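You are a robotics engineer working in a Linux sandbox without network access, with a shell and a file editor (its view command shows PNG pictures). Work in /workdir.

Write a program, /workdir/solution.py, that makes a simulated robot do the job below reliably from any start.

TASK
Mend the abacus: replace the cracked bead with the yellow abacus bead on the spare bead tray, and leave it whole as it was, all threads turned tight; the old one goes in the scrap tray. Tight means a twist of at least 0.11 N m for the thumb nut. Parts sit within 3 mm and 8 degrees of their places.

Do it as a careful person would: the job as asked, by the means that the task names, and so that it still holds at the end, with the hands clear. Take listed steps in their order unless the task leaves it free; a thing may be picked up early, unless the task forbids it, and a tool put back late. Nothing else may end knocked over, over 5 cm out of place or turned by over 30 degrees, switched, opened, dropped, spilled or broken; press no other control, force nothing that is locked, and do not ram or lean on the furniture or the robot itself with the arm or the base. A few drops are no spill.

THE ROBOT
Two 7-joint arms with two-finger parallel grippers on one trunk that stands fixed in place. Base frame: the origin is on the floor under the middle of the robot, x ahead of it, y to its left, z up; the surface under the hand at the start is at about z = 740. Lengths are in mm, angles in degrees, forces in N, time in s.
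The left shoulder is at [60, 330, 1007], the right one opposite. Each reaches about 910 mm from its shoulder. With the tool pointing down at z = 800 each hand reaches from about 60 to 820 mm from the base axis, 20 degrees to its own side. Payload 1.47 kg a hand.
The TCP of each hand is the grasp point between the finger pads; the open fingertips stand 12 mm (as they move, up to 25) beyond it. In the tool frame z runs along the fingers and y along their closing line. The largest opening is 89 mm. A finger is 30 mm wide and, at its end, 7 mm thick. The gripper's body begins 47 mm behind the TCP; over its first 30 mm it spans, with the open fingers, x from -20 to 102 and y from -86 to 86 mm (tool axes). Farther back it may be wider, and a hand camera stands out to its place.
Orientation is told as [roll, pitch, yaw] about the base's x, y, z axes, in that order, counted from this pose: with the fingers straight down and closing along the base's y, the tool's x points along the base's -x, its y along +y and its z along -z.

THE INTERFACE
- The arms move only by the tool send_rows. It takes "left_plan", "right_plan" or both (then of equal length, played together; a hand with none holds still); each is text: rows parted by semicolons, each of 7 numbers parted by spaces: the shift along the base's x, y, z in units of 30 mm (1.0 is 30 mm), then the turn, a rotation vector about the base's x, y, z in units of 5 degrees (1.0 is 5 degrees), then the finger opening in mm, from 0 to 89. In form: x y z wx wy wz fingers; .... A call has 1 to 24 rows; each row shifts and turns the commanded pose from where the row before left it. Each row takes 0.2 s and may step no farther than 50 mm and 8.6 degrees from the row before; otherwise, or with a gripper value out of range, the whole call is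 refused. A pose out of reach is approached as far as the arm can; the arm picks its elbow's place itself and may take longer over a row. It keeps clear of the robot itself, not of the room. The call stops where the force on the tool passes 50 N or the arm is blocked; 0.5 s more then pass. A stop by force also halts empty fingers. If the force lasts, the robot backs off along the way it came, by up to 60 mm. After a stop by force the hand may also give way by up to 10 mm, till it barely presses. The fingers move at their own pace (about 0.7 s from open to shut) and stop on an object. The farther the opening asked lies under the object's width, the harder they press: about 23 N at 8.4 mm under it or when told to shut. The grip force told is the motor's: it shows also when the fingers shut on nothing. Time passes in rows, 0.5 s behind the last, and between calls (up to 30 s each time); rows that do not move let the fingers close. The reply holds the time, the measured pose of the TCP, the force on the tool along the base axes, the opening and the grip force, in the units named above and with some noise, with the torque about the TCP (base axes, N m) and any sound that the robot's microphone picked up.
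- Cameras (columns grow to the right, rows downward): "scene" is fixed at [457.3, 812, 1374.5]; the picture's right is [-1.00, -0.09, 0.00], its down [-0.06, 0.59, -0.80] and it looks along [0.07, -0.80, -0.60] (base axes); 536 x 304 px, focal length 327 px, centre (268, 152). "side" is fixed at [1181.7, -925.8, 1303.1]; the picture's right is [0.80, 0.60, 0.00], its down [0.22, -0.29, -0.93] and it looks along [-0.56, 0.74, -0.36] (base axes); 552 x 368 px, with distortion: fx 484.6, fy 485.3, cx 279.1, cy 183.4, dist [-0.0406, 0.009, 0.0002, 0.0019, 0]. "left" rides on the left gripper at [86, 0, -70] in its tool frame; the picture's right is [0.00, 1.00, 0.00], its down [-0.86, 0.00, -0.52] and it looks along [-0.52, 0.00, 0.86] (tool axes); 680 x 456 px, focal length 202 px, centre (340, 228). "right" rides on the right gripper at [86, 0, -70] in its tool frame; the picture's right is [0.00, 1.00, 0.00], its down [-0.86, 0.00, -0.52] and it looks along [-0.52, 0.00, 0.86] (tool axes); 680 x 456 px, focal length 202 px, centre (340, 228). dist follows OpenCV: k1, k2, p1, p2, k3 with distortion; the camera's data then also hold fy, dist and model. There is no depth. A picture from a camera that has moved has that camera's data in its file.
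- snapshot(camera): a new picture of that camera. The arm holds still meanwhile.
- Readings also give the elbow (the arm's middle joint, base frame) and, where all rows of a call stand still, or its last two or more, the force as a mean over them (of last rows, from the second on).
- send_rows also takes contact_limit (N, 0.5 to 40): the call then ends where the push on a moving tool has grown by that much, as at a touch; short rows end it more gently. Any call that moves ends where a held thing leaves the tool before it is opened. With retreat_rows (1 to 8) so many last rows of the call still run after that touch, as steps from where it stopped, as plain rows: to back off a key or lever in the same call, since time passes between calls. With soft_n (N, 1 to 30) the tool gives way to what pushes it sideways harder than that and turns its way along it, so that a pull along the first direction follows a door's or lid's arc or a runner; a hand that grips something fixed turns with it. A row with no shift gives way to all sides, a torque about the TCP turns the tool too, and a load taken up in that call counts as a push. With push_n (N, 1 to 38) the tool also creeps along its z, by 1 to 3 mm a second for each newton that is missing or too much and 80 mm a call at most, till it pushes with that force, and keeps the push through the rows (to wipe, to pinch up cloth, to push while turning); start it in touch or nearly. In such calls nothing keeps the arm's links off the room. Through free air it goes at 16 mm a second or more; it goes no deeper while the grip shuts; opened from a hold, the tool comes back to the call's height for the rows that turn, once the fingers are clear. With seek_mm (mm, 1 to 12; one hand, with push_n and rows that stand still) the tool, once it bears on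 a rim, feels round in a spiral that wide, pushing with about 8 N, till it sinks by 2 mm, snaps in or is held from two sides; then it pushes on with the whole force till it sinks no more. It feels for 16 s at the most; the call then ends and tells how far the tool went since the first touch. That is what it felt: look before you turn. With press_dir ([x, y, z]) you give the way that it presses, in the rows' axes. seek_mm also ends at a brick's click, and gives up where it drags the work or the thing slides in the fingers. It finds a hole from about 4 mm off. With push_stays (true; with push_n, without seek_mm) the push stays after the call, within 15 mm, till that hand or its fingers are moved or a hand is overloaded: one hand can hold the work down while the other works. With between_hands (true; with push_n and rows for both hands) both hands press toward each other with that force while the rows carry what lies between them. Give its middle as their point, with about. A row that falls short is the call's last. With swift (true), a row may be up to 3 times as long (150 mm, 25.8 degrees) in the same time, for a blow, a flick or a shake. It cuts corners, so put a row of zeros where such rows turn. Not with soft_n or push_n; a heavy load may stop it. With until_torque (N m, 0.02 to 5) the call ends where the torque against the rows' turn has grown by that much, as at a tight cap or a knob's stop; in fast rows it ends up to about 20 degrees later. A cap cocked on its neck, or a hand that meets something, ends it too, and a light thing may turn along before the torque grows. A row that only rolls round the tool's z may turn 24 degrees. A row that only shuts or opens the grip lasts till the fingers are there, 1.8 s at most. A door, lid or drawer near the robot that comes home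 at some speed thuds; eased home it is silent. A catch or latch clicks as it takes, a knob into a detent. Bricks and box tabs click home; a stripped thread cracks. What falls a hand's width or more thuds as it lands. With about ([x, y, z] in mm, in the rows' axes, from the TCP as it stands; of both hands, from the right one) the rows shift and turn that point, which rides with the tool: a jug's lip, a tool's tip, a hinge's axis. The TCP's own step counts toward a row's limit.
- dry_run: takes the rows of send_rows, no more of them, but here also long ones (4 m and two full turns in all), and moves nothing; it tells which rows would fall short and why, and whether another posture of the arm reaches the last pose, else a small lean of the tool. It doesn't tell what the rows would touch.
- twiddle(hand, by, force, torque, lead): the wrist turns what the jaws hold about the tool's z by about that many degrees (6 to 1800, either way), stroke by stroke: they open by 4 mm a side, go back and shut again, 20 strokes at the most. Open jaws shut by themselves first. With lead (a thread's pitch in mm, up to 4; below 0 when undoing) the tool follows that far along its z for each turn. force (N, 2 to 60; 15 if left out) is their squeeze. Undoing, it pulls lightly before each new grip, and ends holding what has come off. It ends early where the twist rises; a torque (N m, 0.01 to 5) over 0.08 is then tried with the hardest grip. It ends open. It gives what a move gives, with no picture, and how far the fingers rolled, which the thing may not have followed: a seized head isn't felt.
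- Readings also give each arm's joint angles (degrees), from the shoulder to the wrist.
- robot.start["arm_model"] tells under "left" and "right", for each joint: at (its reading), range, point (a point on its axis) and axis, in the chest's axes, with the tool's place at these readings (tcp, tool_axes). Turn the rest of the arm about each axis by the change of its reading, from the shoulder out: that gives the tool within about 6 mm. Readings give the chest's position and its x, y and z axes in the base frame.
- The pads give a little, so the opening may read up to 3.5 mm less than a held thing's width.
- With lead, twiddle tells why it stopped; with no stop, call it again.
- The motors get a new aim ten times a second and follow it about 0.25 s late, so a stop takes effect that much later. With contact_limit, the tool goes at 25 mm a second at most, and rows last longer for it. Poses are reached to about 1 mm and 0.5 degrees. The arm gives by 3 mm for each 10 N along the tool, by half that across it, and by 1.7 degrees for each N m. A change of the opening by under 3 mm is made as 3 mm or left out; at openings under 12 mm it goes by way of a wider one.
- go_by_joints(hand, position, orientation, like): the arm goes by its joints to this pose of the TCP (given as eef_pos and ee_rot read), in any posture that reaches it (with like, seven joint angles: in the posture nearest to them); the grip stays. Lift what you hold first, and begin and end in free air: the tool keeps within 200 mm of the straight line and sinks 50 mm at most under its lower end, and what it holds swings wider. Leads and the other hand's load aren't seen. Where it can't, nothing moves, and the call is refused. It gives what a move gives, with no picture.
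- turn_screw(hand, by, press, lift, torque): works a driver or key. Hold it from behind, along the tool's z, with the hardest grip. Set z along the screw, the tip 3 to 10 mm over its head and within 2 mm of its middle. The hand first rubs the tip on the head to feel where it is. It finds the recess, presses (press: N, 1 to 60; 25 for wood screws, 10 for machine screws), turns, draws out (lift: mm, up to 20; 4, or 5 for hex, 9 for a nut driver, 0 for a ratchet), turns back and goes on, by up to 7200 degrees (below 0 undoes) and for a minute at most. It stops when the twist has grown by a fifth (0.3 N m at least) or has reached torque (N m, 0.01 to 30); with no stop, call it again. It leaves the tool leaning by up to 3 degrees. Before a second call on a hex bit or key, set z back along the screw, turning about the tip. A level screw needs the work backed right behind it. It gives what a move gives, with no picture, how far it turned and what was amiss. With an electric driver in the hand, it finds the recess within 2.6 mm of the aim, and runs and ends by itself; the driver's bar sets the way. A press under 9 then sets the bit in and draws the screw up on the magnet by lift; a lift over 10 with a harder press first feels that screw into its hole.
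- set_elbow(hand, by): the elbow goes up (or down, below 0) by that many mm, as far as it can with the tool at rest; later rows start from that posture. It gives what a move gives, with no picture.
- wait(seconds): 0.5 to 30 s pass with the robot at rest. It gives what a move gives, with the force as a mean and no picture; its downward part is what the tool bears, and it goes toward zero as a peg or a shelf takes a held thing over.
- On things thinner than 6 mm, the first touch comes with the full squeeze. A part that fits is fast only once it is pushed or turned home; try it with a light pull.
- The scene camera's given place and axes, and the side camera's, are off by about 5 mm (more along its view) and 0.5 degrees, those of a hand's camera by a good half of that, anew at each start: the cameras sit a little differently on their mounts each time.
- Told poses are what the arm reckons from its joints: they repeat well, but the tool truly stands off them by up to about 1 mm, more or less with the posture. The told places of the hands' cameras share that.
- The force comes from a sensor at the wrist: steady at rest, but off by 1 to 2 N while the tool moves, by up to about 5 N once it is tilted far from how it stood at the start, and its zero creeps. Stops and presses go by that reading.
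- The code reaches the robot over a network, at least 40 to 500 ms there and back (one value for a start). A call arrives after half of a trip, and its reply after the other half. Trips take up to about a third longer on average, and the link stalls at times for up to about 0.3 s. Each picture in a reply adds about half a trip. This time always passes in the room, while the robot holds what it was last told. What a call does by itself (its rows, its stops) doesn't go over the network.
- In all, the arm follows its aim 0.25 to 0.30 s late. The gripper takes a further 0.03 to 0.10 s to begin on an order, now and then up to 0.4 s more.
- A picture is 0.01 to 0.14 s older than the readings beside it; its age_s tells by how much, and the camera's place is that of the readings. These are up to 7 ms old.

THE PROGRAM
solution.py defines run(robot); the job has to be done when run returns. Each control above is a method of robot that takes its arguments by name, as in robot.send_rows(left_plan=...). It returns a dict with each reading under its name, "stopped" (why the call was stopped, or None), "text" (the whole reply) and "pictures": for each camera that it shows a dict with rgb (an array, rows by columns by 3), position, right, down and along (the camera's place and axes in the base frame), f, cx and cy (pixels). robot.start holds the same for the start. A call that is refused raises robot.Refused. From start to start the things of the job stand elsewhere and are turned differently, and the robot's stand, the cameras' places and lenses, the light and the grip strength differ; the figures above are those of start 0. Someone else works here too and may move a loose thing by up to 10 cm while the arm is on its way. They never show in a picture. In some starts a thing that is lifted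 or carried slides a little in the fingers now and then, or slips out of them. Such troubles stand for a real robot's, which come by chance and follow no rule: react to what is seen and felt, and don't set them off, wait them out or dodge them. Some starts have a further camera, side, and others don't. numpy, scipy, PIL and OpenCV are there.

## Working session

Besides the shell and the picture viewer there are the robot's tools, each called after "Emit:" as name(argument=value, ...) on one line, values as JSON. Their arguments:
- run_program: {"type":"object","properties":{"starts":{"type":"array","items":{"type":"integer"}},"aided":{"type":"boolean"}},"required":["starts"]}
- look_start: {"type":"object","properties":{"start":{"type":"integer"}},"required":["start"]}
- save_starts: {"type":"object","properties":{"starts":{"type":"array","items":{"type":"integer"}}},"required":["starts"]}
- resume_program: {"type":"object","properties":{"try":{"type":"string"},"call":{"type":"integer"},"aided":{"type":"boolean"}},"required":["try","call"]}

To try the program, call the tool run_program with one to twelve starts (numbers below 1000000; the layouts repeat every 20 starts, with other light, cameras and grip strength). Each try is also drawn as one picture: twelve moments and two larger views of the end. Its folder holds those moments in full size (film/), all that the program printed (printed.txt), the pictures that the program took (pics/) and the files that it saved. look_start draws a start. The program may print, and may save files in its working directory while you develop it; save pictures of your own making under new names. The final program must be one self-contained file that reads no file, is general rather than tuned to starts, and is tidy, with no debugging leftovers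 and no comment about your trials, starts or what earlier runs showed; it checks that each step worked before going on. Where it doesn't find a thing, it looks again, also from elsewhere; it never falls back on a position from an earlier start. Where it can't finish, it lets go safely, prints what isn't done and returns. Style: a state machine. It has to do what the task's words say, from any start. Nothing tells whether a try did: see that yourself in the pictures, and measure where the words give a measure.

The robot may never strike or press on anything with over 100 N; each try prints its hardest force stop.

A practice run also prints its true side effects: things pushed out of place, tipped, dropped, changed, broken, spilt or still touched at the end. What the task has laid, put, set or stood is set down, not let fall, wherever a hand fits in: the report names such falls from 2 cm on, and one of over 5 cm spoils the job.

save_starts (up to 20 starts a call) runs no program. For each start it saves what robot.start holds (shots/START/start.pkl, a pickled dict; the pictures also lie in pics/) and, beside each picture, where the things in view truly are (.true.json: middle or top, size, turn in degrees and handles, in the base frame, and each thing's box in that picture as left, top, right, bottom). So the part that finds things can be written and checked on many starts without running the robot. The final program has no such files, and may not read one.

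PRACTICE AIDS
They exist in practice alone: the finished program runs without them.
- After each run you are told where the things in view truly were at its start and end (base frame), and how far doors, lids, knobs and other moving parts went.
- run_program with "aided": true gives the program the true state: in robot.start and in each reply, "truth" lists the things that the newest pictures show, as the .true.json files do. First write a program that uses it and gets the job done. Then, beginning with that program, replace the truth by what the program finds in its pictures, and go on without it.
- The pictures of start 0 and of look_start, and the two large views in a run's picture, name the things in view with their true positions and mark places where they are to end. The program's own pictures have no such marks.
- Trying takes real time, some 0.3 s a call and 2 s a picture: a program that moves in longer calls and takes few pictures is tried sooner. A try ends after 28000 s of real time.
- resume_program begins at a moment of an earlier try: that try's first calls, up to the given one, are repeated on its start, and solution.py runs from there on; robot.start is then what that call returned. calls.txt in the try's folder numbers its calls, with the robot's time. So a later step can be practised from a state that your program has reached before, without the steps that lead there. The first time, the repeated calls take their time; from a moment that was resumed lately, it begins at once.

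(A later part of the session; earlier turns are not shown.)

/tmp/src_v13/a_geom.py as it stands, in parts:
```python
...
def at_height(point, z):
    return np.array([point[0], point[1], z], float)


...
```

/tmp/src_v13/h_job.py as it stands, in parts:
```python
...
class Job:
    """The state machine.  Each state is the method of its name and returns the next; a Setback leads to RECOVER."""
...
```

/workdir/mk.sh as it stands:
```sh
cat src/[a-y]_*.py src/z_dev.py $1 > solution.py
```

Emit:
run_program(starts=[323,341,342,343,344,347,349,353,354,355,358,363])

```text
start 323: the program ran to its end; ended at 764 s after 537 calls; force stops 0; side effects: none; picture: runs/038_start323/film.png
truly, at the start (base frame, mm): abacus base middle [720.0, 97.0, 830.0], turned -93.0 degrees; blue abacus bead middle [722.0, 147.0, 773.0], turned -93.0 degrees; blue abacus bead middle [722.0, 147.0, 791.0], turned -93.0 degrees; blue abacus bead middle [722.0, 147.0, 809.0], turned -93.0 degrees; blue abacus bead middle [722.0, 147.0, 827.0], turned -93.0 degrees; yellow abacus bead middle [720.0, 97.0, 773.0], turned -93.0 degrees; yellow abacus bead middle [720.0, 97.0, 791.0], turned -93.0 degrees; yellow abacus bead middle [720.0, 97.0, 809.0], turned -93.0 degrees; yellow abacus bead middle [593.0, 382.0, 753.0], turned -66.0 degrees; green abacus bead middle [717.0, 48.0, 773.0], turned -93.0 degrees; green abacus bead middle [717.0, 48.0, 791.0], turned -93.0 degrees; green abacus bead middle [717.0, 48.0, 809.0], turned -93.0 degrees; green abacus bead middle [717.0, 48.0, 827.0], turned -93.0 degrees; abacus beam middle [720.0, 97.0, 860.0], turned -93.0 degrees; red abacus bead middle [722.0, 147.0, 875.0], turned -93.0 degrees; red abacus bead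 middle [720.0, 97.0, 875.0], turned -93.0 degrees
truly, at the end (base frame, mm): abacus base middle [718.0, 98.0, 830.0], turned -94.0 degrees; blue abacus bead middle [722.0, 148.0, 773.0], turned -94.0 degrees; blue abacus bead middle [722.0, 148.0, 791.0], turned -94.0 degrees; blue abacus bead middle [722.0, 148.0, 809.0], turned -94.0 degrees; blue abacus bead middle [722.0, 148.0, 827.0], turned -94.0 degrees; yellow abacus bead middle [718.0, 99.0, 773.0], turned -92.0 degrees; yellow abacus bead middle [718.0, 99.0, 791.0], turned -92.0 degrees; yellow abacus bead middle [718.0, 99.0, 809.0], turned -92.0 degrees; yellow abacus bead middle [718.0, 98.0, 827.0], turned -74.0 degrees; green abacus bead middle [715.0, 48.0, 773.0], turned -94.0 degrees; green abacus bead middle [715.0, 48.0, 791.0], turned -94.0 degrees; green abacus bead middle [715.0, 48.0, 809.0], turned -94.0 degrees; green abacus bead middle [715.0, 48.0, 827.0], turned -94.0 degrees; abacus beam middle [719.0, 98.0, 860.0], turned -94.0 degrees; red abacus bead middle [722.0, 148.0, 875.0], turned -93.0 degrees; red abacus bead middle [719.0, 98.0, 875.0], turned -94.0 degrees
[287] pick_up:beam pick_up: the beam has moved
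[537] check:thumb nut The abacus is mended: the spare bead is on, the nut is tight and the cracked bead is in the scrap tray.
calls 537 clock 763.9 wall 2396

start 341: the program ran to its end; ended at 788 s after 498 calls; force stops 0; side effects: none; picture: runs/038_start341/film.png
truly, at the start (base frame, mm): abacus base middle [586.0, 15.0, 830.0], turned -63.0 degrees; blue abacus bead middle [564.0, 59.0, 773.0], turned -63.0 degrees; blue abacus bead middle [564.0, 59.0, 791.0], turned -63.0 degrees; blue abacus bead middle [564.0, 59.0, 809.0], turned -63.0 degrees; blue abacus bead middle [564.0, 59.0, 827.0], turned -63.0 degrees; yellow abacus bead middle [586.0, 15.0, 773.0], turned -63.0 degrees; yellow abacus bead middle [586.0, 15.0, 791.0], turned -63.0 degrees; yellow abacus bead middle [586.0, 15.0, 809.0], turned -63.0 degrees; yellow abacus bead middle [644.0, 393.0, 753.0], turned -80.0 degrees; green abacus bead middle [609.0, -30.0, 773.0], turned -63.0 degrees; green abacus bead middle [609.0, -30.0, 791.0], turned -63.0 degrees; green abacus bead middle [609.0, -30.0, 809.0], turned -63.0 degrees; green abacus bead middle [609.0, -30.0, 827.0], turned -63.0 degrees; abacus beam middle [586.0, 15.0, 860.0], turned -63.0 degrees; red abacus bead middle [564.0, 59.0, 875.0], turned -63.0 degrees; red abacus bead middle [586.0, 15.0, 875.0], turned -63.0 degrees
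truly, at the end (base frame, mm): abacus base middle [587.0, 11.0, 830.0], turned -60.0 degrees; blue abacus bead middle [562.0, 55.0, 773.0], turned -60.0 degrees; blue abacus bead middle [562.0, 55.0, 791.0], turned -60.0 degrees; blue abacus bead middle [562.0, 55.0, 809.0], turned -60.0 degrees; blue abacus bead middle [562.0, 54.0, 827.0], turned -59.0 degrees; yellow abacus bead middle [587.0, 11.0, 773.0], turned -60.0 degrees; yellow abacus bead middle [587.0, 11.0, 791.0], turned -60.0 degrees; yellow abacus bead middle [587.0, 11.0, 809.0], turned -60.0 degrees; yellow abacus bead middle [587.0, 11.0, 827.0], turned -49.0 degrees; green abacus bead middle [612.0, -32.0, 773.0], turned -60.0 degrees; green abacus bead middle [612.0, -32.0, 791.0], turned -60.0 degrees; green abacus bead middle [612.0, -32.0, 809.0], turned -60.0 degrees; green abacus bead middle [612.0, -32.0, 827.0], turned -61.0 degrees; abacus beam middle [587.0, 11.0, 860.0], turned -60.0 degrees; red abacus bead middle [562.0, 55.0, 875.0], turned -61.0 degrees; red abacus bead middle [587.0, 11.0, 875.0], turned -61.0 degrees
[498] check:thumb nut The abacus is mended: the spare bead is on, the nut is tight and the cracked bead is in the scrap tray.
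calls 498 clock 787.4 wall 2460

start 342: the program ran to its end; ended at 867 s after 526 calls; force stops 0; side effects: none; picture: runs/038_start342/film.png
truly, at the start (base frame, mm): abacus base middle [570.0, -96.0, 830.0], turned -130.0 degrees; blue abacus bead middle [602.0, -58.0, 773.0], turned -130.0 degrees; blue abacus bead middle [602.0, -58.0, 791.0], turned -130.0 degrees; blue abacus bead middle [602.0, -58.0, 809.0], turned -130.0 degrees; blue abacus bead middle [602.0, -58.0, 827.0], turned -130.0 degrees; yellow abacus bead middle [570.0, -96.0, 773.0], turned -130.0 degrees; yellow abacus bead middle [570.0, -96.0, 791.0], turned -130.0 degrees; yellow abacus bead middle [570.0, -96.0, 809.0], turned -130.0 degrees; yellow abacus bead middle [617.0, 203.0, 753.0], turned -98.0 degrees; green abacus bead middle [537.0, -134.0, 773.0], turned -130.0 degrees; green abacus bead middle [537.0, -134.0, 791.0], turned -130.0 degrees; green abacus bead middle [537.0, -134.0, 809.0], turned -130.0 degrees; green abacus bead middle [537.0, -134.0, 827.0], turned -130.0 degrees; abacus beam middle [570.0, -96.0, 860.0], turned -130.0 degrees; red abacus bead middle [602.0, -58.0, 875.0], turned -130.0 degrees; red abacus bead middle [570.0, -96.0, 875.0], turned -130.0 degrees
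truly, at the end (base frame, mm): abacus base middle [571.0, -98.0, 830.0], turned -129.0 degrees; blue abacus bead middle [602.0, -59.0, 773.0], turned -129.0 degrees; blue abacus bead middle [602.0, -59.0, 791.0], turned -129.0 degrees; blue abacus bead middle [602.0, -59.0, 809.0], turned -129.0 degrees; blue abacus bead middle [602.0, -59.0, 827.0], turned -129.0 degrees; yellow abacus bead middle [571.0, -98.0, 773.0], turned -129.0 degrees; yellow abacus bead middle [571.0, -98.0, 791.0], turned -129.0 degrees; yellow abacus bead middle [571.0, -98.0, 809.0], turned -129.0 degrees; yellow abacus bead middle [571.0, -98.0, 827.0], turned 178.0 degrees; green abacus bead middle [540.0, -137.0, 773.0], turned -129.0 degrees; green abacus bead middle [540.0, -137.0, 791.0], turned -129.0 degrees; green abacus bead middle [540.0, -137.0, 809.0], turned -129.0 degrees; green abacus bead middle [540.0, -137.0, 827.0], turned -129.0 degrees; abacus beam middle [571.0, -98.0, 860.0], turned -129.0 degrees; red abacus bead middle [602.0, -59.0, 875.0], turned -129.0 degrees; red abacus bead middle [571.0, -98.0, 875.0], turned -129.0 degrees
[526] check:thumb nut The abacus is mended: the spare bead is on, the nut is tight and the cracked bead is in the scrap tray.
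calls 526 clock 866.8 wall 2695

start 343: the program ran to its end; ended at 991 s after 519 calls; force stops 0; side effects: none; picture: runs/038_start343/film.png
truly, at the start (base frame, mm): abacus base middle [720.0, 97.0, 830.0], turned -93.0 degrees; blue abacus bead middle [722.0, 147.0, 773.0], turned -93.0 degrees; blue abacus bead middle [722.0, 147.0, 791.0], turned -93.0 degrees; blue abacus bead middle [722.0, 147.0, 809.0], turned -93.0 degrees; blue abacus bead middle [722.0, 147.0, 827.0], turned -93.0 degrees; yellow abacus bead middle [720.0, 97.0, 773.0], turned -93.0 degrees; yellow abacus bead middle [720.0, 97.0, 791.0], turned -93.0 degrees; yellow abacus bead middle [720.0, 97.0, 809.0], turned -93.0 degrees; yellow abacus bead middle [593.0, 382.0, 753.0], turned -66.0 degrees; green abacus bead middle [717.0, 48.0, 773.0], turned -93.0 degrees; green abacus bead middle [717.0, 48.0, 791.0], turned -93.0 degrees; green abacus bead middle [717.0, 48.0, 809.0], turned -93.0 degrees; green abacus bead middle [717.0, 48.0, 827.0], turned -93.0 degrees; abacus beam middle [720.0, 97.0, 860.0], turned -93.0 degrees; red abacus bead middle [722.0, 147.0, 875.0], turned -93.0 degrees; red abacus bead middle [720.0, 97.0, 875.0], turned -93.0 degrees
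truly, at the end (base frame, mm): abacus base middle [719.0, 99.0, 830.0], turned -94.0 degrees; blue abacus bead middle [723.0, 149.0, 773.0], turned -94.0 degrees; blue abacus bead middle [723.0, 149.0, 791.0], turned -94.0 degrees; blue abacus bead middle [723.0, 149.0, 809.0], turned -94.0 degrees; blue abacus bead middle [723.0, 149.0, 827.0], turned -94.0 degrees; yellow abacus bead middle [719.0, 99.0, 773.0], turned -95.0 degrees; yellow abacus bead middle [719.0, 99.0, 791.0], turned -95.0 degrees; yellow abacus bead middle [719.0, 99.0, 809.0], turned -95.0 degrees; yellow abacus bead middle [719.0, 99.0, 827.0], turned -73.0 degrees; green abacus bead middle [715.0, 49.0, 773.0], turned -94.0 degrees; green abacus bead middle [715.0, 49.0, 791.0], turned -94.0 degrees; green abacus bead middle [715.0, 49.0, 809.0], turned -94.0 degrees; green abacus bead middle [715.0, 49.0, 827.0], turned -94.0 degrees; abacus beam middle [719.0, 99.0, 860.0], turned -94.0 degrees; red abacus bead middle [723.0, 148.0, 875.0], turned -94.0 degrees; red abacus bead middle [719.0, 99.0, 875.0], turned -94.0 degrees
[519] check:thumb nut The abacus is mended: the spare bead is on, the nut is tight and the cracked bead is in the scrap tray.
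calls 519 clock 991.2 wall 2897

start 344: the program ran to its end; ended at 801 s after 520 calls; force stops 0; side effects: none; picture: runs/038_start344/film.png
truly, at the start (base frame, mm): abacus base middle [548.0, 178.0, 830.0], turned -107.0 degrees; blue abacus bead middle [563.0, 226.0, 773.0], turned -107.0 degrees; blue abacus bead middle [563.0, 226.0, 791.0], turned -107.0 degrees; blue abacus bead middle [563.0, 226.0, 809.0], turned -107.0 degrees; blue abacus bead middle [563.0, 226.0, 827.0], turned -107.0 degrees; yellow abacus bead middle [548.0, 178.0, 773.0], turned -107.0 degrees; yellow abacus bead middle [548.0, 178.0, 791.0], turned -107.0 degrees; yellow abacus bead middle [548.0, 178.0, 809.0], turned -107.0 degrees; yellow abacus bead middle [491.0, 375.0, 753.0], turned -90.0 degrees; green abacus bead middle [534.0, 130.0, 773.0], turned -107.0 degrees; green abacus bead middle [534.0, 130.0, 791.0], turned -107.0 degrees; green abacus bead middle [534.0, 130.0, 809.0], turned -107.0 degrees; green abacus bead middle [534.0, 130.0, 827.0], turned -107.0 degrees; abacus beam middle [548.0, 178.0, 860.0], turned -107.0 degrees; red abacus bead middle [563.0, 226.0, 875.0], turned -107.0 degrees; red abacus bead middle [548.0, 178.0, 875.0], turned -107.0 degrees
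truly, at the end (base frame, mm): abacus base middle [549.0, 177.0, 830.0], turned -105.0 degrees; blue abacus bead middle [562.0, 226.0, 773.0], turned -105.0 degrees; blue abacus bead middle [562.0, 226.0, 791.0], turned -105.0 degrees; blue abacus bead middle [562.0, 226.0, 809.0], turned -105.0 degrees; blue abacus bead middle [562.0, 226.0, 827.0], turned -105.0 degrees; yellow abacus bead middle [549.0, 177.0, 773.0], turned -105.0 degrees; yellow abacus bead middle [549.0, 177.0, 791.0], turned -105.0 degrees; yellow abacus bead middle [549.0, 177.0, 809.0], turned -105.0 degrees; yellow abacus bead middle [549.0, 178.0, 827.0], turned -121.0 degrees; green abacus bead middle [536.0, 129.0, 773.0], turned -105.0 degrees; green abacus bead middle [536.0, 129.0, 791.0], turned -105.0 degrees; green abacus bead middle [536.0, 129.0, 809.0], turned -105.0 degrees; green abacus bead middle [536.0, 129.0, 827.0], turned -105.0 degrees; abacus beam middle [549.0, 178.0, 860.0], turned -105.0 degrees; red abacus bead middle [562.0, 226.0, 875.0], turned -105.0 degrees; red abacus bead middle [549.0, 178.0, 875.0], turned -106.0 degrees
[241] pick_up:spare bead pick_up: the spare bead has moved
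[520] check:thumb nut The abacus is mended: the spare bead is on, the nut is tight and the cracked bead is in the scrap tray.
calls 520 clock 800.5 wall 2509

start 347: the program ran to its end; ended at 730 s after 499 calls; force stops 0; side effects: none; picture: runs/038_start347/film.png
truly, at the start (base frame, mm): abacus base middle [545.0, -53.0, 830.0], turned -157.0 degrees; blue abacus bead middle [591.0, -34.0, 773.0], turned -157.0 degrees; blue abacus bead middle [591.0, -34.0, 791.0], turned -157.0 degrees; blue abacus bead middle [591.0, -34.0, 809.0], turned -157.0 degrees; blue abacus bead middle [591.0, -34.0, 827.0], turned -157.0 degrees; yellow abacus bead middle [545.0, -53.0, 773.0], turned -157.0 degrees; yellow abacus bead middle [545.0, -53.0, 791.0], turned -157.0 degrees; yellow abacus bead middle [545.0, -53.0, 809.0], turned -157.0 degrees; yellow abacus bead middle [585.0, 300.0, 753.0], turned -76.0 degrees; green abacus bead middle [498.0, -73.0, 773.0], turned -157.0 degrees; green abacus bead middle [498.0, -73.0, 791.0], turned -157.0 degrees; green abacus bead middle [498.0, -73.0, 809.0], turned -157.0 degrees; green abacus bead middle [498.0, -73.0, 827.0], turned -157.0 degrees; abacus beam middle [545.0, -53.0, 860.0], turned -157.0 degrees; red abacus bead middle [591.0, -34.0, 875.0], turned -157.0 degrees; red abacus bead middle [545.0, -53.0, 875.0], turned -157.0 degrees
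truly, at the end (base frame, mm): abacus base middle [544.0, -51.0, 830.0], turned -156.0 degrees; blue abacus bead middle [589.0, -31.0, 773.0], turned -156.0 degrees; blue abacus bead middle [589.0, -31.0, 791.0], turned -156.0 degrees; blue abacus bead middle [589.0, -31.0, 809.0], turned -156.0 degrees; blue abacus bead middle [590.0, -31.0, 827.0], turned -156.0 degrees; yellow abacus bead middle [544.0, -51.0, 773.0], turned -156.0 degrees; yellow abacus bead middle [544.0, -51.0, 791.0], turned -156.0 degrees; yellow abacus bead middle [544.0, -51.0, 809.0], turned -156.0 degrees; yellow abacus bead middle [544.0, -52.0, 827.0], turned -139.0 degrees; green abacus bead middle [498.0, -72.0, 773.0], turned -156.0 degrees; green abacus bead middle [498.0, -72.0, 791.0], turned -156.0 degrees; green abacus bead middle [498.0, -72.0, 809.0], turned -156.0 degrees; green abacus bead middle [498.0, -72.0, 827.0], turned -156.0 degrees; abacus beam middle [543.0, -52.0, 860.0], turned -156.0 degrees; red abacus bead middle [589.0, -32.0, 875.0], turned -156.0 degrees; red abacus bead middle [543.0, -52.0, 875.0], turned -156.0 degrees
[499] check:thumb nut The abacus is mended: the spare bead is on, the nut is tight and the cracked bead is in the scrap tray.
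calls 499 clock 729.8 wall 2298

start 349: the program ran to its end; ended at 915 s after 535 calls; force stops 0; side effects: none; picture: runs/038_start349/film.png
truly, at the start (base frame, mm): abacus base middle [543.0, 162.0, 830.0], turned -77.0 degrees; blue abacus bead middle [532.0, 211.0, 773.0], turned -77.0 degrees; blue abacus bead middle [532.0, 211.0, 791.0], turned -77.0 degrees; blue abacus bead middle [532.0, 211.0, 809.0], turned -77.0 degrees; blue abacus bead middle [532.0, 211.0, 827.0], turned -77.0 degrees; yellow abacus bead middle [543.0, 162.0, 773.0], turned -77.0 degrees; yellow abacus bead middle [543.0, 162.0, 791.0], turned -77.0 degrees; yellow abacus bead middle [543.0, 162.0, 809.0], turned -77.0 degrees; yellow abacus bead middle [522.0, 423.0, 753.0], turned -52.0 degrees; green abacus bead middle [554.0, 113.0, 773.0], turned -77.0 degrees; green abacus bead middle [554.0, 113.0, 791.0], turned -77.0 degrees; green abacus bead middle [554.0, 113.0, 809.0], turned -77.0 degrees; green abacus bead middle [554.0, 113.0, 827.0], turned -77.0 degrees; abacus beam middle [543.0, 162.0, 860.0], turned -77.0 degrees; red abacus bead middle [532.0, 211.0, 875.0], turned -77.0 degrees; red abacus bead middle [543.0, 162.0, 875.0], turned -77.0 degrees
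truly, at the end (base frame, mm): abacus base middle [543.0, 163.0, 830.0], turned -79.0 degrees; blue abacus bead middle [533.0, 212.0, 773.0], turned -79.0 degrees; blue abacus bead middle [533.0, 212.0, 791.0], turned -79.0 degrees; blue abacus bead middle [533.0, 212.0, 809.0], turned -79.0 degrees; blue abacus bead middle [533.0, 212.0, 827.0], turned -80.0 degrees; yellow abacus bead middle [543.0, 163.0, 773.0], turned -80.0 degrees; yellow abacus bead middle [543.0, 163.0, 791.0], turned -80.0 degrees; yellow abacus bead middle [543.0, 163.0, 809.0], turned -80.0 degrees; yellow abacus bead middle [542.0, 163.0, 827.0], turned -58.0 degrees; green abacus bead middle [552.0, 113.0, 773.0], turned -79.0 degrees; green abacus bead middle [552.0, 113.0, 791.0], turned -79.0 degrees; green abacus bead middle [552.0, 113.0, 809.0], turned -79.0 degrees; green abacus bead middle [552.0, 113.0, 827.0], turned -80.0 degrees; abacus beam middle [543.0, 162.0, 860.0], turned -79.0 degrees; red abacus bead middle [533.0, 212.0, 875.0], turned -79.0 degrees; red abacus bead middle [543.0, 163.0, 875.0], turned -80.0 degrees
[277] pick_up:beam pick_up: the part slipped out of the fingers
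[535] check:thumb nut The abacus is mended: the spare bead is on, the nut is tight and the cracked bead is in the scrap tray.
calls 535 clock 915.3 wall 2871

start 353: the program ran to its end; ended at 840 s after 530 calls; force stops 0; side effects: none; picture: runs/038_start353/film.png
truly, at the start (base frame, mm): abacus base middle [627.0, -65.0, 830.0], turned -62.0 degrees; blue abacus bead middle [603.0, -21.0, 773.0], turned -62.0 degrees; blue abacus bead middle [603.0, -21.0, 791.0], turned -62.0 degrees; blue abacus bead middle [603.0, -21.0, 809.0], turned -62.0 degrees; blue abacus bead middle [603.0, -21.0, 827.0], turned -62.0 degrees; yellow abacus bead middle [627.0, -65.0, 773.0], turned -62.0 degrees; yellow abacus bead middle [627.0, -65.0, 791.0], turned -62.0 degrees; yellow abacus bead middle [627.0, -65.0, 809.0], turned -62.0 degrees; yellow abacus bead middle [700.0, 299.0, 753.0], turned -97.0 degrees; green abacus bead middle [650.0, -109.0, 773.0], turned -62.0 degrees; green abacus bead middle [650.0, -109.0, 791.0], turned -62.0 degrees; green abacus bead middle [650.0, -109.0, 809.0], turned -62.0 degrees; green abacus bead middle [650.0, -109.0, 827.0], turned -62.0 degrees; abacus beam middle [627.0, -65.0, 860.0], turned -62.0 degrees; red abacus bead middle [603.0, -21.0, 875.0], turned -62.0 degrees; red abacus bead middle [627.0, -65.0, 875.0], turned -62.0 degrees
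truly, at the end (base frame, mm): abacus base middle [626.0, -67.0, 830.0], turned -62.0 degrees; blue abacus bead middle [603.0, -22.0, 773.0], turned -62.0 degrees; blue abacus bead middle [603.0, -22.0, 791.0], turned -62.0 degrees; blue abacus bead middle [603.0, -22.0, 809.0], turned -62.0 degrees; blue abacus bead middle [603.0, -22.0, 827.0], turned -62.0 degrees; yellow abacus bead middle [626.0, -67.0, 773.0], turned -62.0 degrees; yellow abacus bead middle [626.0, -67.0, 791.0], turned -62.0 degrees; yellow abacus bead middle [626.0, -67.0, 809.0], turned -62.0 degrees; yellow abacus bead middle [626.0, -67.0, 827.0], turned -70.0 degrees; green abacus bead middle [649.0, -111.0, 773.0], turned -62.0 degrees; green abacus bead middle [649.0, -111.0, 791.0], turned -62.0 degrees; green abacus bead middle [649.0, -111.0, 809.0], turned -62.0 degrees; green abacus bead middle [649.0, -111.0, 827.0], turned -62.0 degrees; abacus beam middle [626.0, -67.0, 860.0], turned -63.0 degrees; red abacus bead middle [603.0, -23.0, 875.0], turned -63.0 degrees; red abacus bead middle [626.0, -67.0, 875.0], turned -63.0 degrees
[530] check:thumb nut The abacus is mended: the spare bead is on, the nut is tight and the cracked bead is in the scrap tray.
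calls 530 clock 839.9 wall 2707

start 354: the program ran to its end; ended at 702 s after 496 calls; force stops 0; side effects: none; picture: runs/038_start354/film.png
truly, at the start (base frame, mm): abacus base middle [405.0, -131.0, 830.0], turned -49.0 degrees; blue abacus bead middle [373.0, -93.0, 773.0], turned -49.0 degrees; blue abacus bead middle [373.0, -93.0, 791.0], turned -49.0 degrees; blue abacus bead middle [373.0, -93.0, 809.0], turned -49.0 degrees; blue abacus bead middle [373.0, -93.0, 827.0], turned -49.0 degrees; yellow abacus bead middle [405.0, -131.0, 773.0], turned -49.0 degrees; yellow abacus bead middle [405.0, -131.0, 791.0], turned -49.0 degrees; yellow abacus bead middle [405.0, -131.0, 809.0], turned -49.0 degrees; yellow abacus bead middle [497.0, 243.0, 753.0], turned -111.0 degrees; green abacus bead middle [438.0, -169.0, 773.0], turned -49.0 degrees; green abacus bead middle [438.0, -169.0, 791.0], turned -49.0 degrees; green abacus bead middle [438.0, -169.0, 809.0], turned -49.0 degrees; green abacus bead middle [438.0, -169.0, 827.0], turned -49.0 degrees; abacus beam middle [405.0, -131.0, 860.0], turned -49.0 degrees; red abacus bead middle [373.0, -93.0, 875.0], turned -49.0 degrees; red abacus bead middle [405.0, -131.0, 875.0], turned -49.0 degrees
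truly, at the end (base frame, mm): abacus base middle [404.0, -129.0, 830.0], turned -51.0 degrees; blue abacus bead middle [372.0, -91.0, 773.0], turned -51.0 degrees; blue abacus bead middle [372.0, -91.0, 791.0], turned -51.0 degrees; blue abacus bead middle [372.0, -91.0, 809.0], turned -51.0 degrees; blue abacus bead middle [372.0, -91.0, 827.0], turned -51.0 degrees; yellow abacus bead middle [404.0, -129.0, 773.0], turned -51.0 degrees; yellow abacus bead middle [404.0, -129.0, 791.0], turned -51.0 degrees; yellow abacus bead middle [404.0, -129.0, 809.0], turned -51.0 degrees; yellow abacus bead middle [405.0, -129.0, 827.0], turned 122.0 degrees; green abacus bead middle [436.0, -168.0, 773.0], turned -51.0 degrees; green abacus bead middle [436.0, -168.0, 791.0], turned -51.0 degrees; green abacus bead middle [436.0, -168.0, 809.0], turned -51.0 degrees; green abacus bead middle [436.0, -168.0, 827.0], turned -51.0 degrees; abacus beam middle [405.0, -130.0, 860.0], turned -51.0 degrees; red abacus bead middle [373.0, -91.0, 875.0], turned -51.0 degrees; red abacus bead middle [405.0, -130.0, 875.0], turned -50.0 degrees
[496] check:thumb nut The abacus is mended: the spare bead is on, the nut is tight and the cracked bead is in the scrap tray.
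calls 496 clock 702.2 wall 2086

start 355: the program ran to its end; ended at 843 s after 526 calls; force stops 0; side effects: none; picture: runs/038_start355/film.png
truly, at the start (base frame, mm): abacus base middle [626.0, -78.0, 830.0], turned -104.0 degrees; blue abacus bead middle [638.0, -30.0, 773.0], turned -104.0 degrees; blue abacus bead middle [638.0, -30.0, 791.0], turned -104.0 degrees; blue abacus bead middle [638.0, -30.0, 809.0], turned -104.0 degrees; blue abacus bead middle [638.0, -30.0, 827.0], turned -104.0 degrees; yellow abacus bead middle [626.0, -78.0, 773.0], turned -104.0 degrees; yellow abacus bead middle [626.0, -78.0, 791.0], turned -104.0 degrees; yellow abacus bead middle [626.0, -78.0, 809.0], turned -104.0 degrees; yellow abacus bead middle [653.0, 146.0, 753.0], turned -95.0 degrees; green abacus bead middle [614.0, -127.0, 773.0], turned -104.0 degrees; green abacus bead middle [614.0, -127.0, 791.0], turned -104.0 degrees; green abacus bead middle [614.0, -127.0, 809.0], turned -104.0 degrees; green abacus bead middle [614.0, -127.0, 827.0], turned -104.0 degrees; abacus beam middle [626.0, -78.0, 860.0], turned -104.0 degrees; red abacus bead middle [638.0, -30.0, 875.0], turned -104.0 degrees; red abacus bead middle [626.0, -78.0, 875.0], turned -104.0 degrees
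truly, at the end (base frame, mm): abacus base middle [621.0, -77.0, 830.0], turned -100.0 degrees; blue abacus bead middle [630.0, -28.0, 773.0], turned -100.0 degrees; blue abacus bead middle [630.0, -28.0, 791.0], turned -100.0 degrees; blue abacus bead middle [630.0, -27.0, 809.0], turned -100.0 degrees; blue abacus bead middle [630.0, -27.0, 827.0], turned -100.0 degrees; yellow abacus bead middle [621.0, -77.0, 773.0], turned -100.0 degrees; yellow abacus bead middle [621.0, -77.0, 791.0], turned -100.0 degrees; yellow abacus bead middle [621.0, -77.0, 809.0], turned -100.0 degrees; yellow abacus bead middle [621.0, -77.0, 827.0], turned -105.0 degrees; green abacus bead middle [612.0, -126.0, 773.0], turned -100.0 degrees; green abacus bead middle [612.0, -126.0, 791.0], turned -100.0 degrees; green abacus bead middle [612.0, -126.0, 809.0], turned -100.0 degrees; green abacus bead middle [612.0, -126.0, 827.0], turned -100.0 degrees; abacus beam middle [621.0, -76.0, 860.0], turned -100.0 degrees; red abacus bead middle [630.0, -28.0, 875.0], turned -100.0 degrees; red abacus bead middle [621.0, -77.0, 875.0], turned -100.0 degrees
[526] check:thumb nut The abacus is mended: the spare bead is on, the nut is tight and the cracked bead is in the scrap tray.
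calls 526 clock 843.1 wall 2616

start 358: the program ran to its end; ended at 775 s after 506 calls; force stops 0; side effects: none; picture: runs/038_start358/film.png
truly, at the start (base frame, mm): abacus base middle [439.0, -134.0, 830.0], turned -57.0 degrees; blue abacus bead middle [412.0, -92.0, 773.0], turned -57.0 degrees; blue abacus bead middle [412.0, -92.0, 791.0], turned -57.0 degrees; blue abacus bead middle [412.0, -92.0, 809.0], turned -57.0 degrees; blue abacus bead middle [412.0, -92.0, 827.0], turned -57.0 degrees; yellow abacus bead middle [439.0, -134.0, 773.0], turned -57.0 degrees; yellow abacus bead middle [439.0, -134.0, 791.0], turned -57.0 degrees; yellow abacus bead middle [439.0, -134.0, 809.0], turned -57.0 degrees; yellow abacus bead middle [444.0, 282.0, 753.0], turned -96.0 degrees; green abacus bead middle [466.0, -176.0, 773.0], turned -57.0 degrees; green abacus bead middle [466.0, -176.0, 791.0], turned -57.0 degrees; green abacus bead middle [466.0, -176.0, 809.0], turned -57.0 degrees; green abacus bead middle [466.0, -176.0, 827.0], turned -57.0 degrees; abacus beam middle [439.0, -134.0, 860.0], turned -57.0 degrees; red abacus bead middle [412.0, -92.0, 875.0], turned -57.0 degrees; red abacus bead middle [439.0, -134.0, 875.0], turned -57.0 degrees
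truly, at the end (base frame, mm): abacus base middle [436.0, -128.0, 830.0], turned -64.0 degrees; blue abacus bead middle [414.0, -83.0, 773.0], turned -64.0 degrees; blue abacus bead middle [414.0, -83.0, 791.0], turned -64.0 degrees; blue abacus bead middle [414.0, -83.0, 809.0], turned -64.0 degrees; blue abacus bead middle [414.0, -83.0, 827.0], turned -64.0 degrees; yellow abacus bead middle [436.0, -128.0, 773.0], turned -64.0 degrees; yellow abacus bead middle [436.0, -128.0, 791.0], turned -64.0 degrees; yellow abacus bead middle [436.0, -128.0, 809.0], turned -64.0 degrees; yellow abacus bead middle [436.0, -129.0, 827.0], turned -83.0 degrees; green abacus bead middle [458.0, -173.0, 773.0], turned -64.0 degrees; green abacus bead middle [458.0, -173.0, 791.0], turned -64.0 degrees; green abacus bead middle [458.0, -173.0, 809.0], turned -64.0 degrees; green abacus bead middle [457.0, -173.0, 827.0], turned -63.0 degrees; abacus beam middle [436.0, -128.0, 860.0], turned -64.0 degrees; red abacus bead middle [414.0, -84.0, 875.0], turned -64.0 degrees; red abacus bead middle [436.0, -129.0, 875.0], turned -63.0 degrees
[506] check:thumb nut The abacus is mended: the spare bead is on, the nut is tight and the cracked bead is in the scrap tray.
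calls 506 clock 775.0 wall 2621

start 363: the program ran to its end; ended at 792 s after 522 calls; force stops 0; side effects: none; picture: runs/038_start363/film.png
truly, at the start (base frame, mm): abacus base middle [720.0, 97.0, 830.0], turned -93.0 degrees; blue abacus bead middle [722.0, 147.0, 773.0], turned -93.0 degrees; blue abacus bead middle [722.0, 147.0, 791.0], turned -93.0 degrees; blue abacus bead middle [722.0, 147.0, 809.0], turned -93.0 degrees; blue abacus bead middle [722.0, 147.0, 827.0], turned -93.0 degrees; yellow abacus bead middle [720.0, 97.0, 773.0], turned -93.0 degrees; yellow abacus bead middle [720.0, 97.0, 791.0], turned -93.0 degrees; yellow abacus bead middle [720.0, 97.0, 809.0], turned -93.0 degrees; yellow abacus bead middle [593.0, 382.0, 753.0], turned -66.0 degrees; green abacus bead middle [717.0, 48.0, 773.0], turned -93.0 degrees; green abacus bead middle [717.0, 48.0, 791.0], turned -93.0 degrees; green abacus bead middle [717.0, 48.0, 809.0], turned -93.0 degrees; green abacus bead middle [717.0, 48.0, 827.0], turned -93.0 degrees; abacus beam middle [720.0, 97.0, 860.0], turned -93.0 degrees; red abacus bead middle [722.0, 147.0, 875.0], turned -93.0 degrees; red abacus bead middle [720.0, 97.0, 875.0], turned -93.0 degrees
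truly, at the end (base frame, mm): abacus base middle [720.0, 96.0, 830.0], turned -95.0 degrees; blue abacus bead middle [725.0, 145.0, 773.0], turned -95.0 degrees; blue abacus bead middle [725.0, 145.0, 791.0], turned -95.0 degrees; blue abacus bead middle [725.0, 145.0, 809.0], turned -95.0 degrees; blue abacus bead middle [725.0, 145.0, 827.0], turned -95.0 degrees; yellow abacus bead middle [720.0, 96.0, 773.0], turned -95.0 degrees; yellow abacus bead middle [720.0, 96.0, 791.0], turned -95.0 degrees; yellow abacus bead middle [720.0, 96.0, 809.0], turned -95.0 degrees; yellow abacus bead middle [720.0, 95.0, 827.0], turned -79.0 degrees; green abacus bead middle [716.0, 46.0, 773.0], turned -95.0 degrees; green abacus bead middle [716.0, 46.0, 791.0], turned -95.0 degrees; green abacus bead middle [716.0, 46.0, 809.0], turned -95.0 degrees; green abacus bead middle [716.0, 46.0, 827.0], turned -95.0 degrees; abacus beam middle [720.0, 96.0, 860.0], turned -95.0 degrees; red abacus bead middle [725.0, 145.0, 875.0], turned -95.0 degrees; red abacus bead middle [721.0, 96.0, 875.0], turned -95.0 degrees
[522] check:thumb nut The abacus is mended: the spare bead is on, the nut is tight and the cracked bead is in the scrap tray.
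calls 522 clock 792.1 wall 2584
```

```bash
cd /workdir && grep -n "== pick_up:top rail" -A4 runs/038_start323/notes.txt | cut -c1-140; grep measure_abacus runs/038_start323/notes.txt | sed -n '1,3p;40,42p' | cut -c1-120; N=$(grep "== pick_up:top rail" runs/038_start323/notes.txt | head -1 | sed 's/^\[\([0-9]*\).*/\1/'); echo $N; python3 restore.py 038_start323 $N 900 && cat >> /tmp/x.py <<'E'
_init2 = Job.__init__
def _more(self, robot):
    _init2(self, robot)
    self.fetched = at_height(self.bench.abacus.p - [720, 97, 0], 0); self.bench.rail.turn = -90.0
Job.__init__ = _more
E
sh mk.sh /tmp/x.py && python3 -c "import solution"
```

```text
253:[407 569s] == pick_up:top rail left wall 1555
254-[410 572s]    refine top rail [537.9  65.8 739.9] 164.9 s1.00
255-[410 572s]    refine top rail [524.6  16.7 740. ] 164.9 s0.70
256-[410 572s]    refine top rail [549.1 107.6 740. ] 164.9 s0.72
257-[410 572s]    refine top rail [513.3 -25.2 740. ] 164.9 s0.67
[5 10s]    measure_abacus True [720.1  97.  740. ] -3.5 s0.88
[7 11s]    measure_abacus True [720.   96.7 740. ] -3.5 s0.90
[29 52s]    measure_abacus True [719.5  97.8 739.8] -3.3 s0.84
[398 556s]    measure_abacus True [681.2 114.7 739.9] -3.7 s0.89
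[407 569s]    measure_abacus True [681.2 114.7 740.1] -3.7 s0.85
[425 590s]    measure_abacus True [681.  114.5 740.2] -3.8 s0.94
407
410 [('thumb nut', 'TABLE'), ('top rail', 'TABLE'), ('first red bead', 'ABACUS'), ('second red bead', 'ABACUS'), ('third red bead', 'ABACUS'), ('beam', 'ABACUS'), ('cracked bead', 'SCRAP_TRAY'), ('spare bead', 'ABACUS')]
```

```bash
cd /workdir && cp solution.py /tmp/resume323.py && cat src/[a-y]_*.py > solution.py && python3 tidy.py && python3 -c "import solution" && cp solution.py /tmp/final_v13.py && md5sum solution.py
```

```text
lines 2036 long [] trailing []
never read []
undefined []
words []
1c53ce6bfabbcf6cdfaf014d72dd857e  solution.py
```

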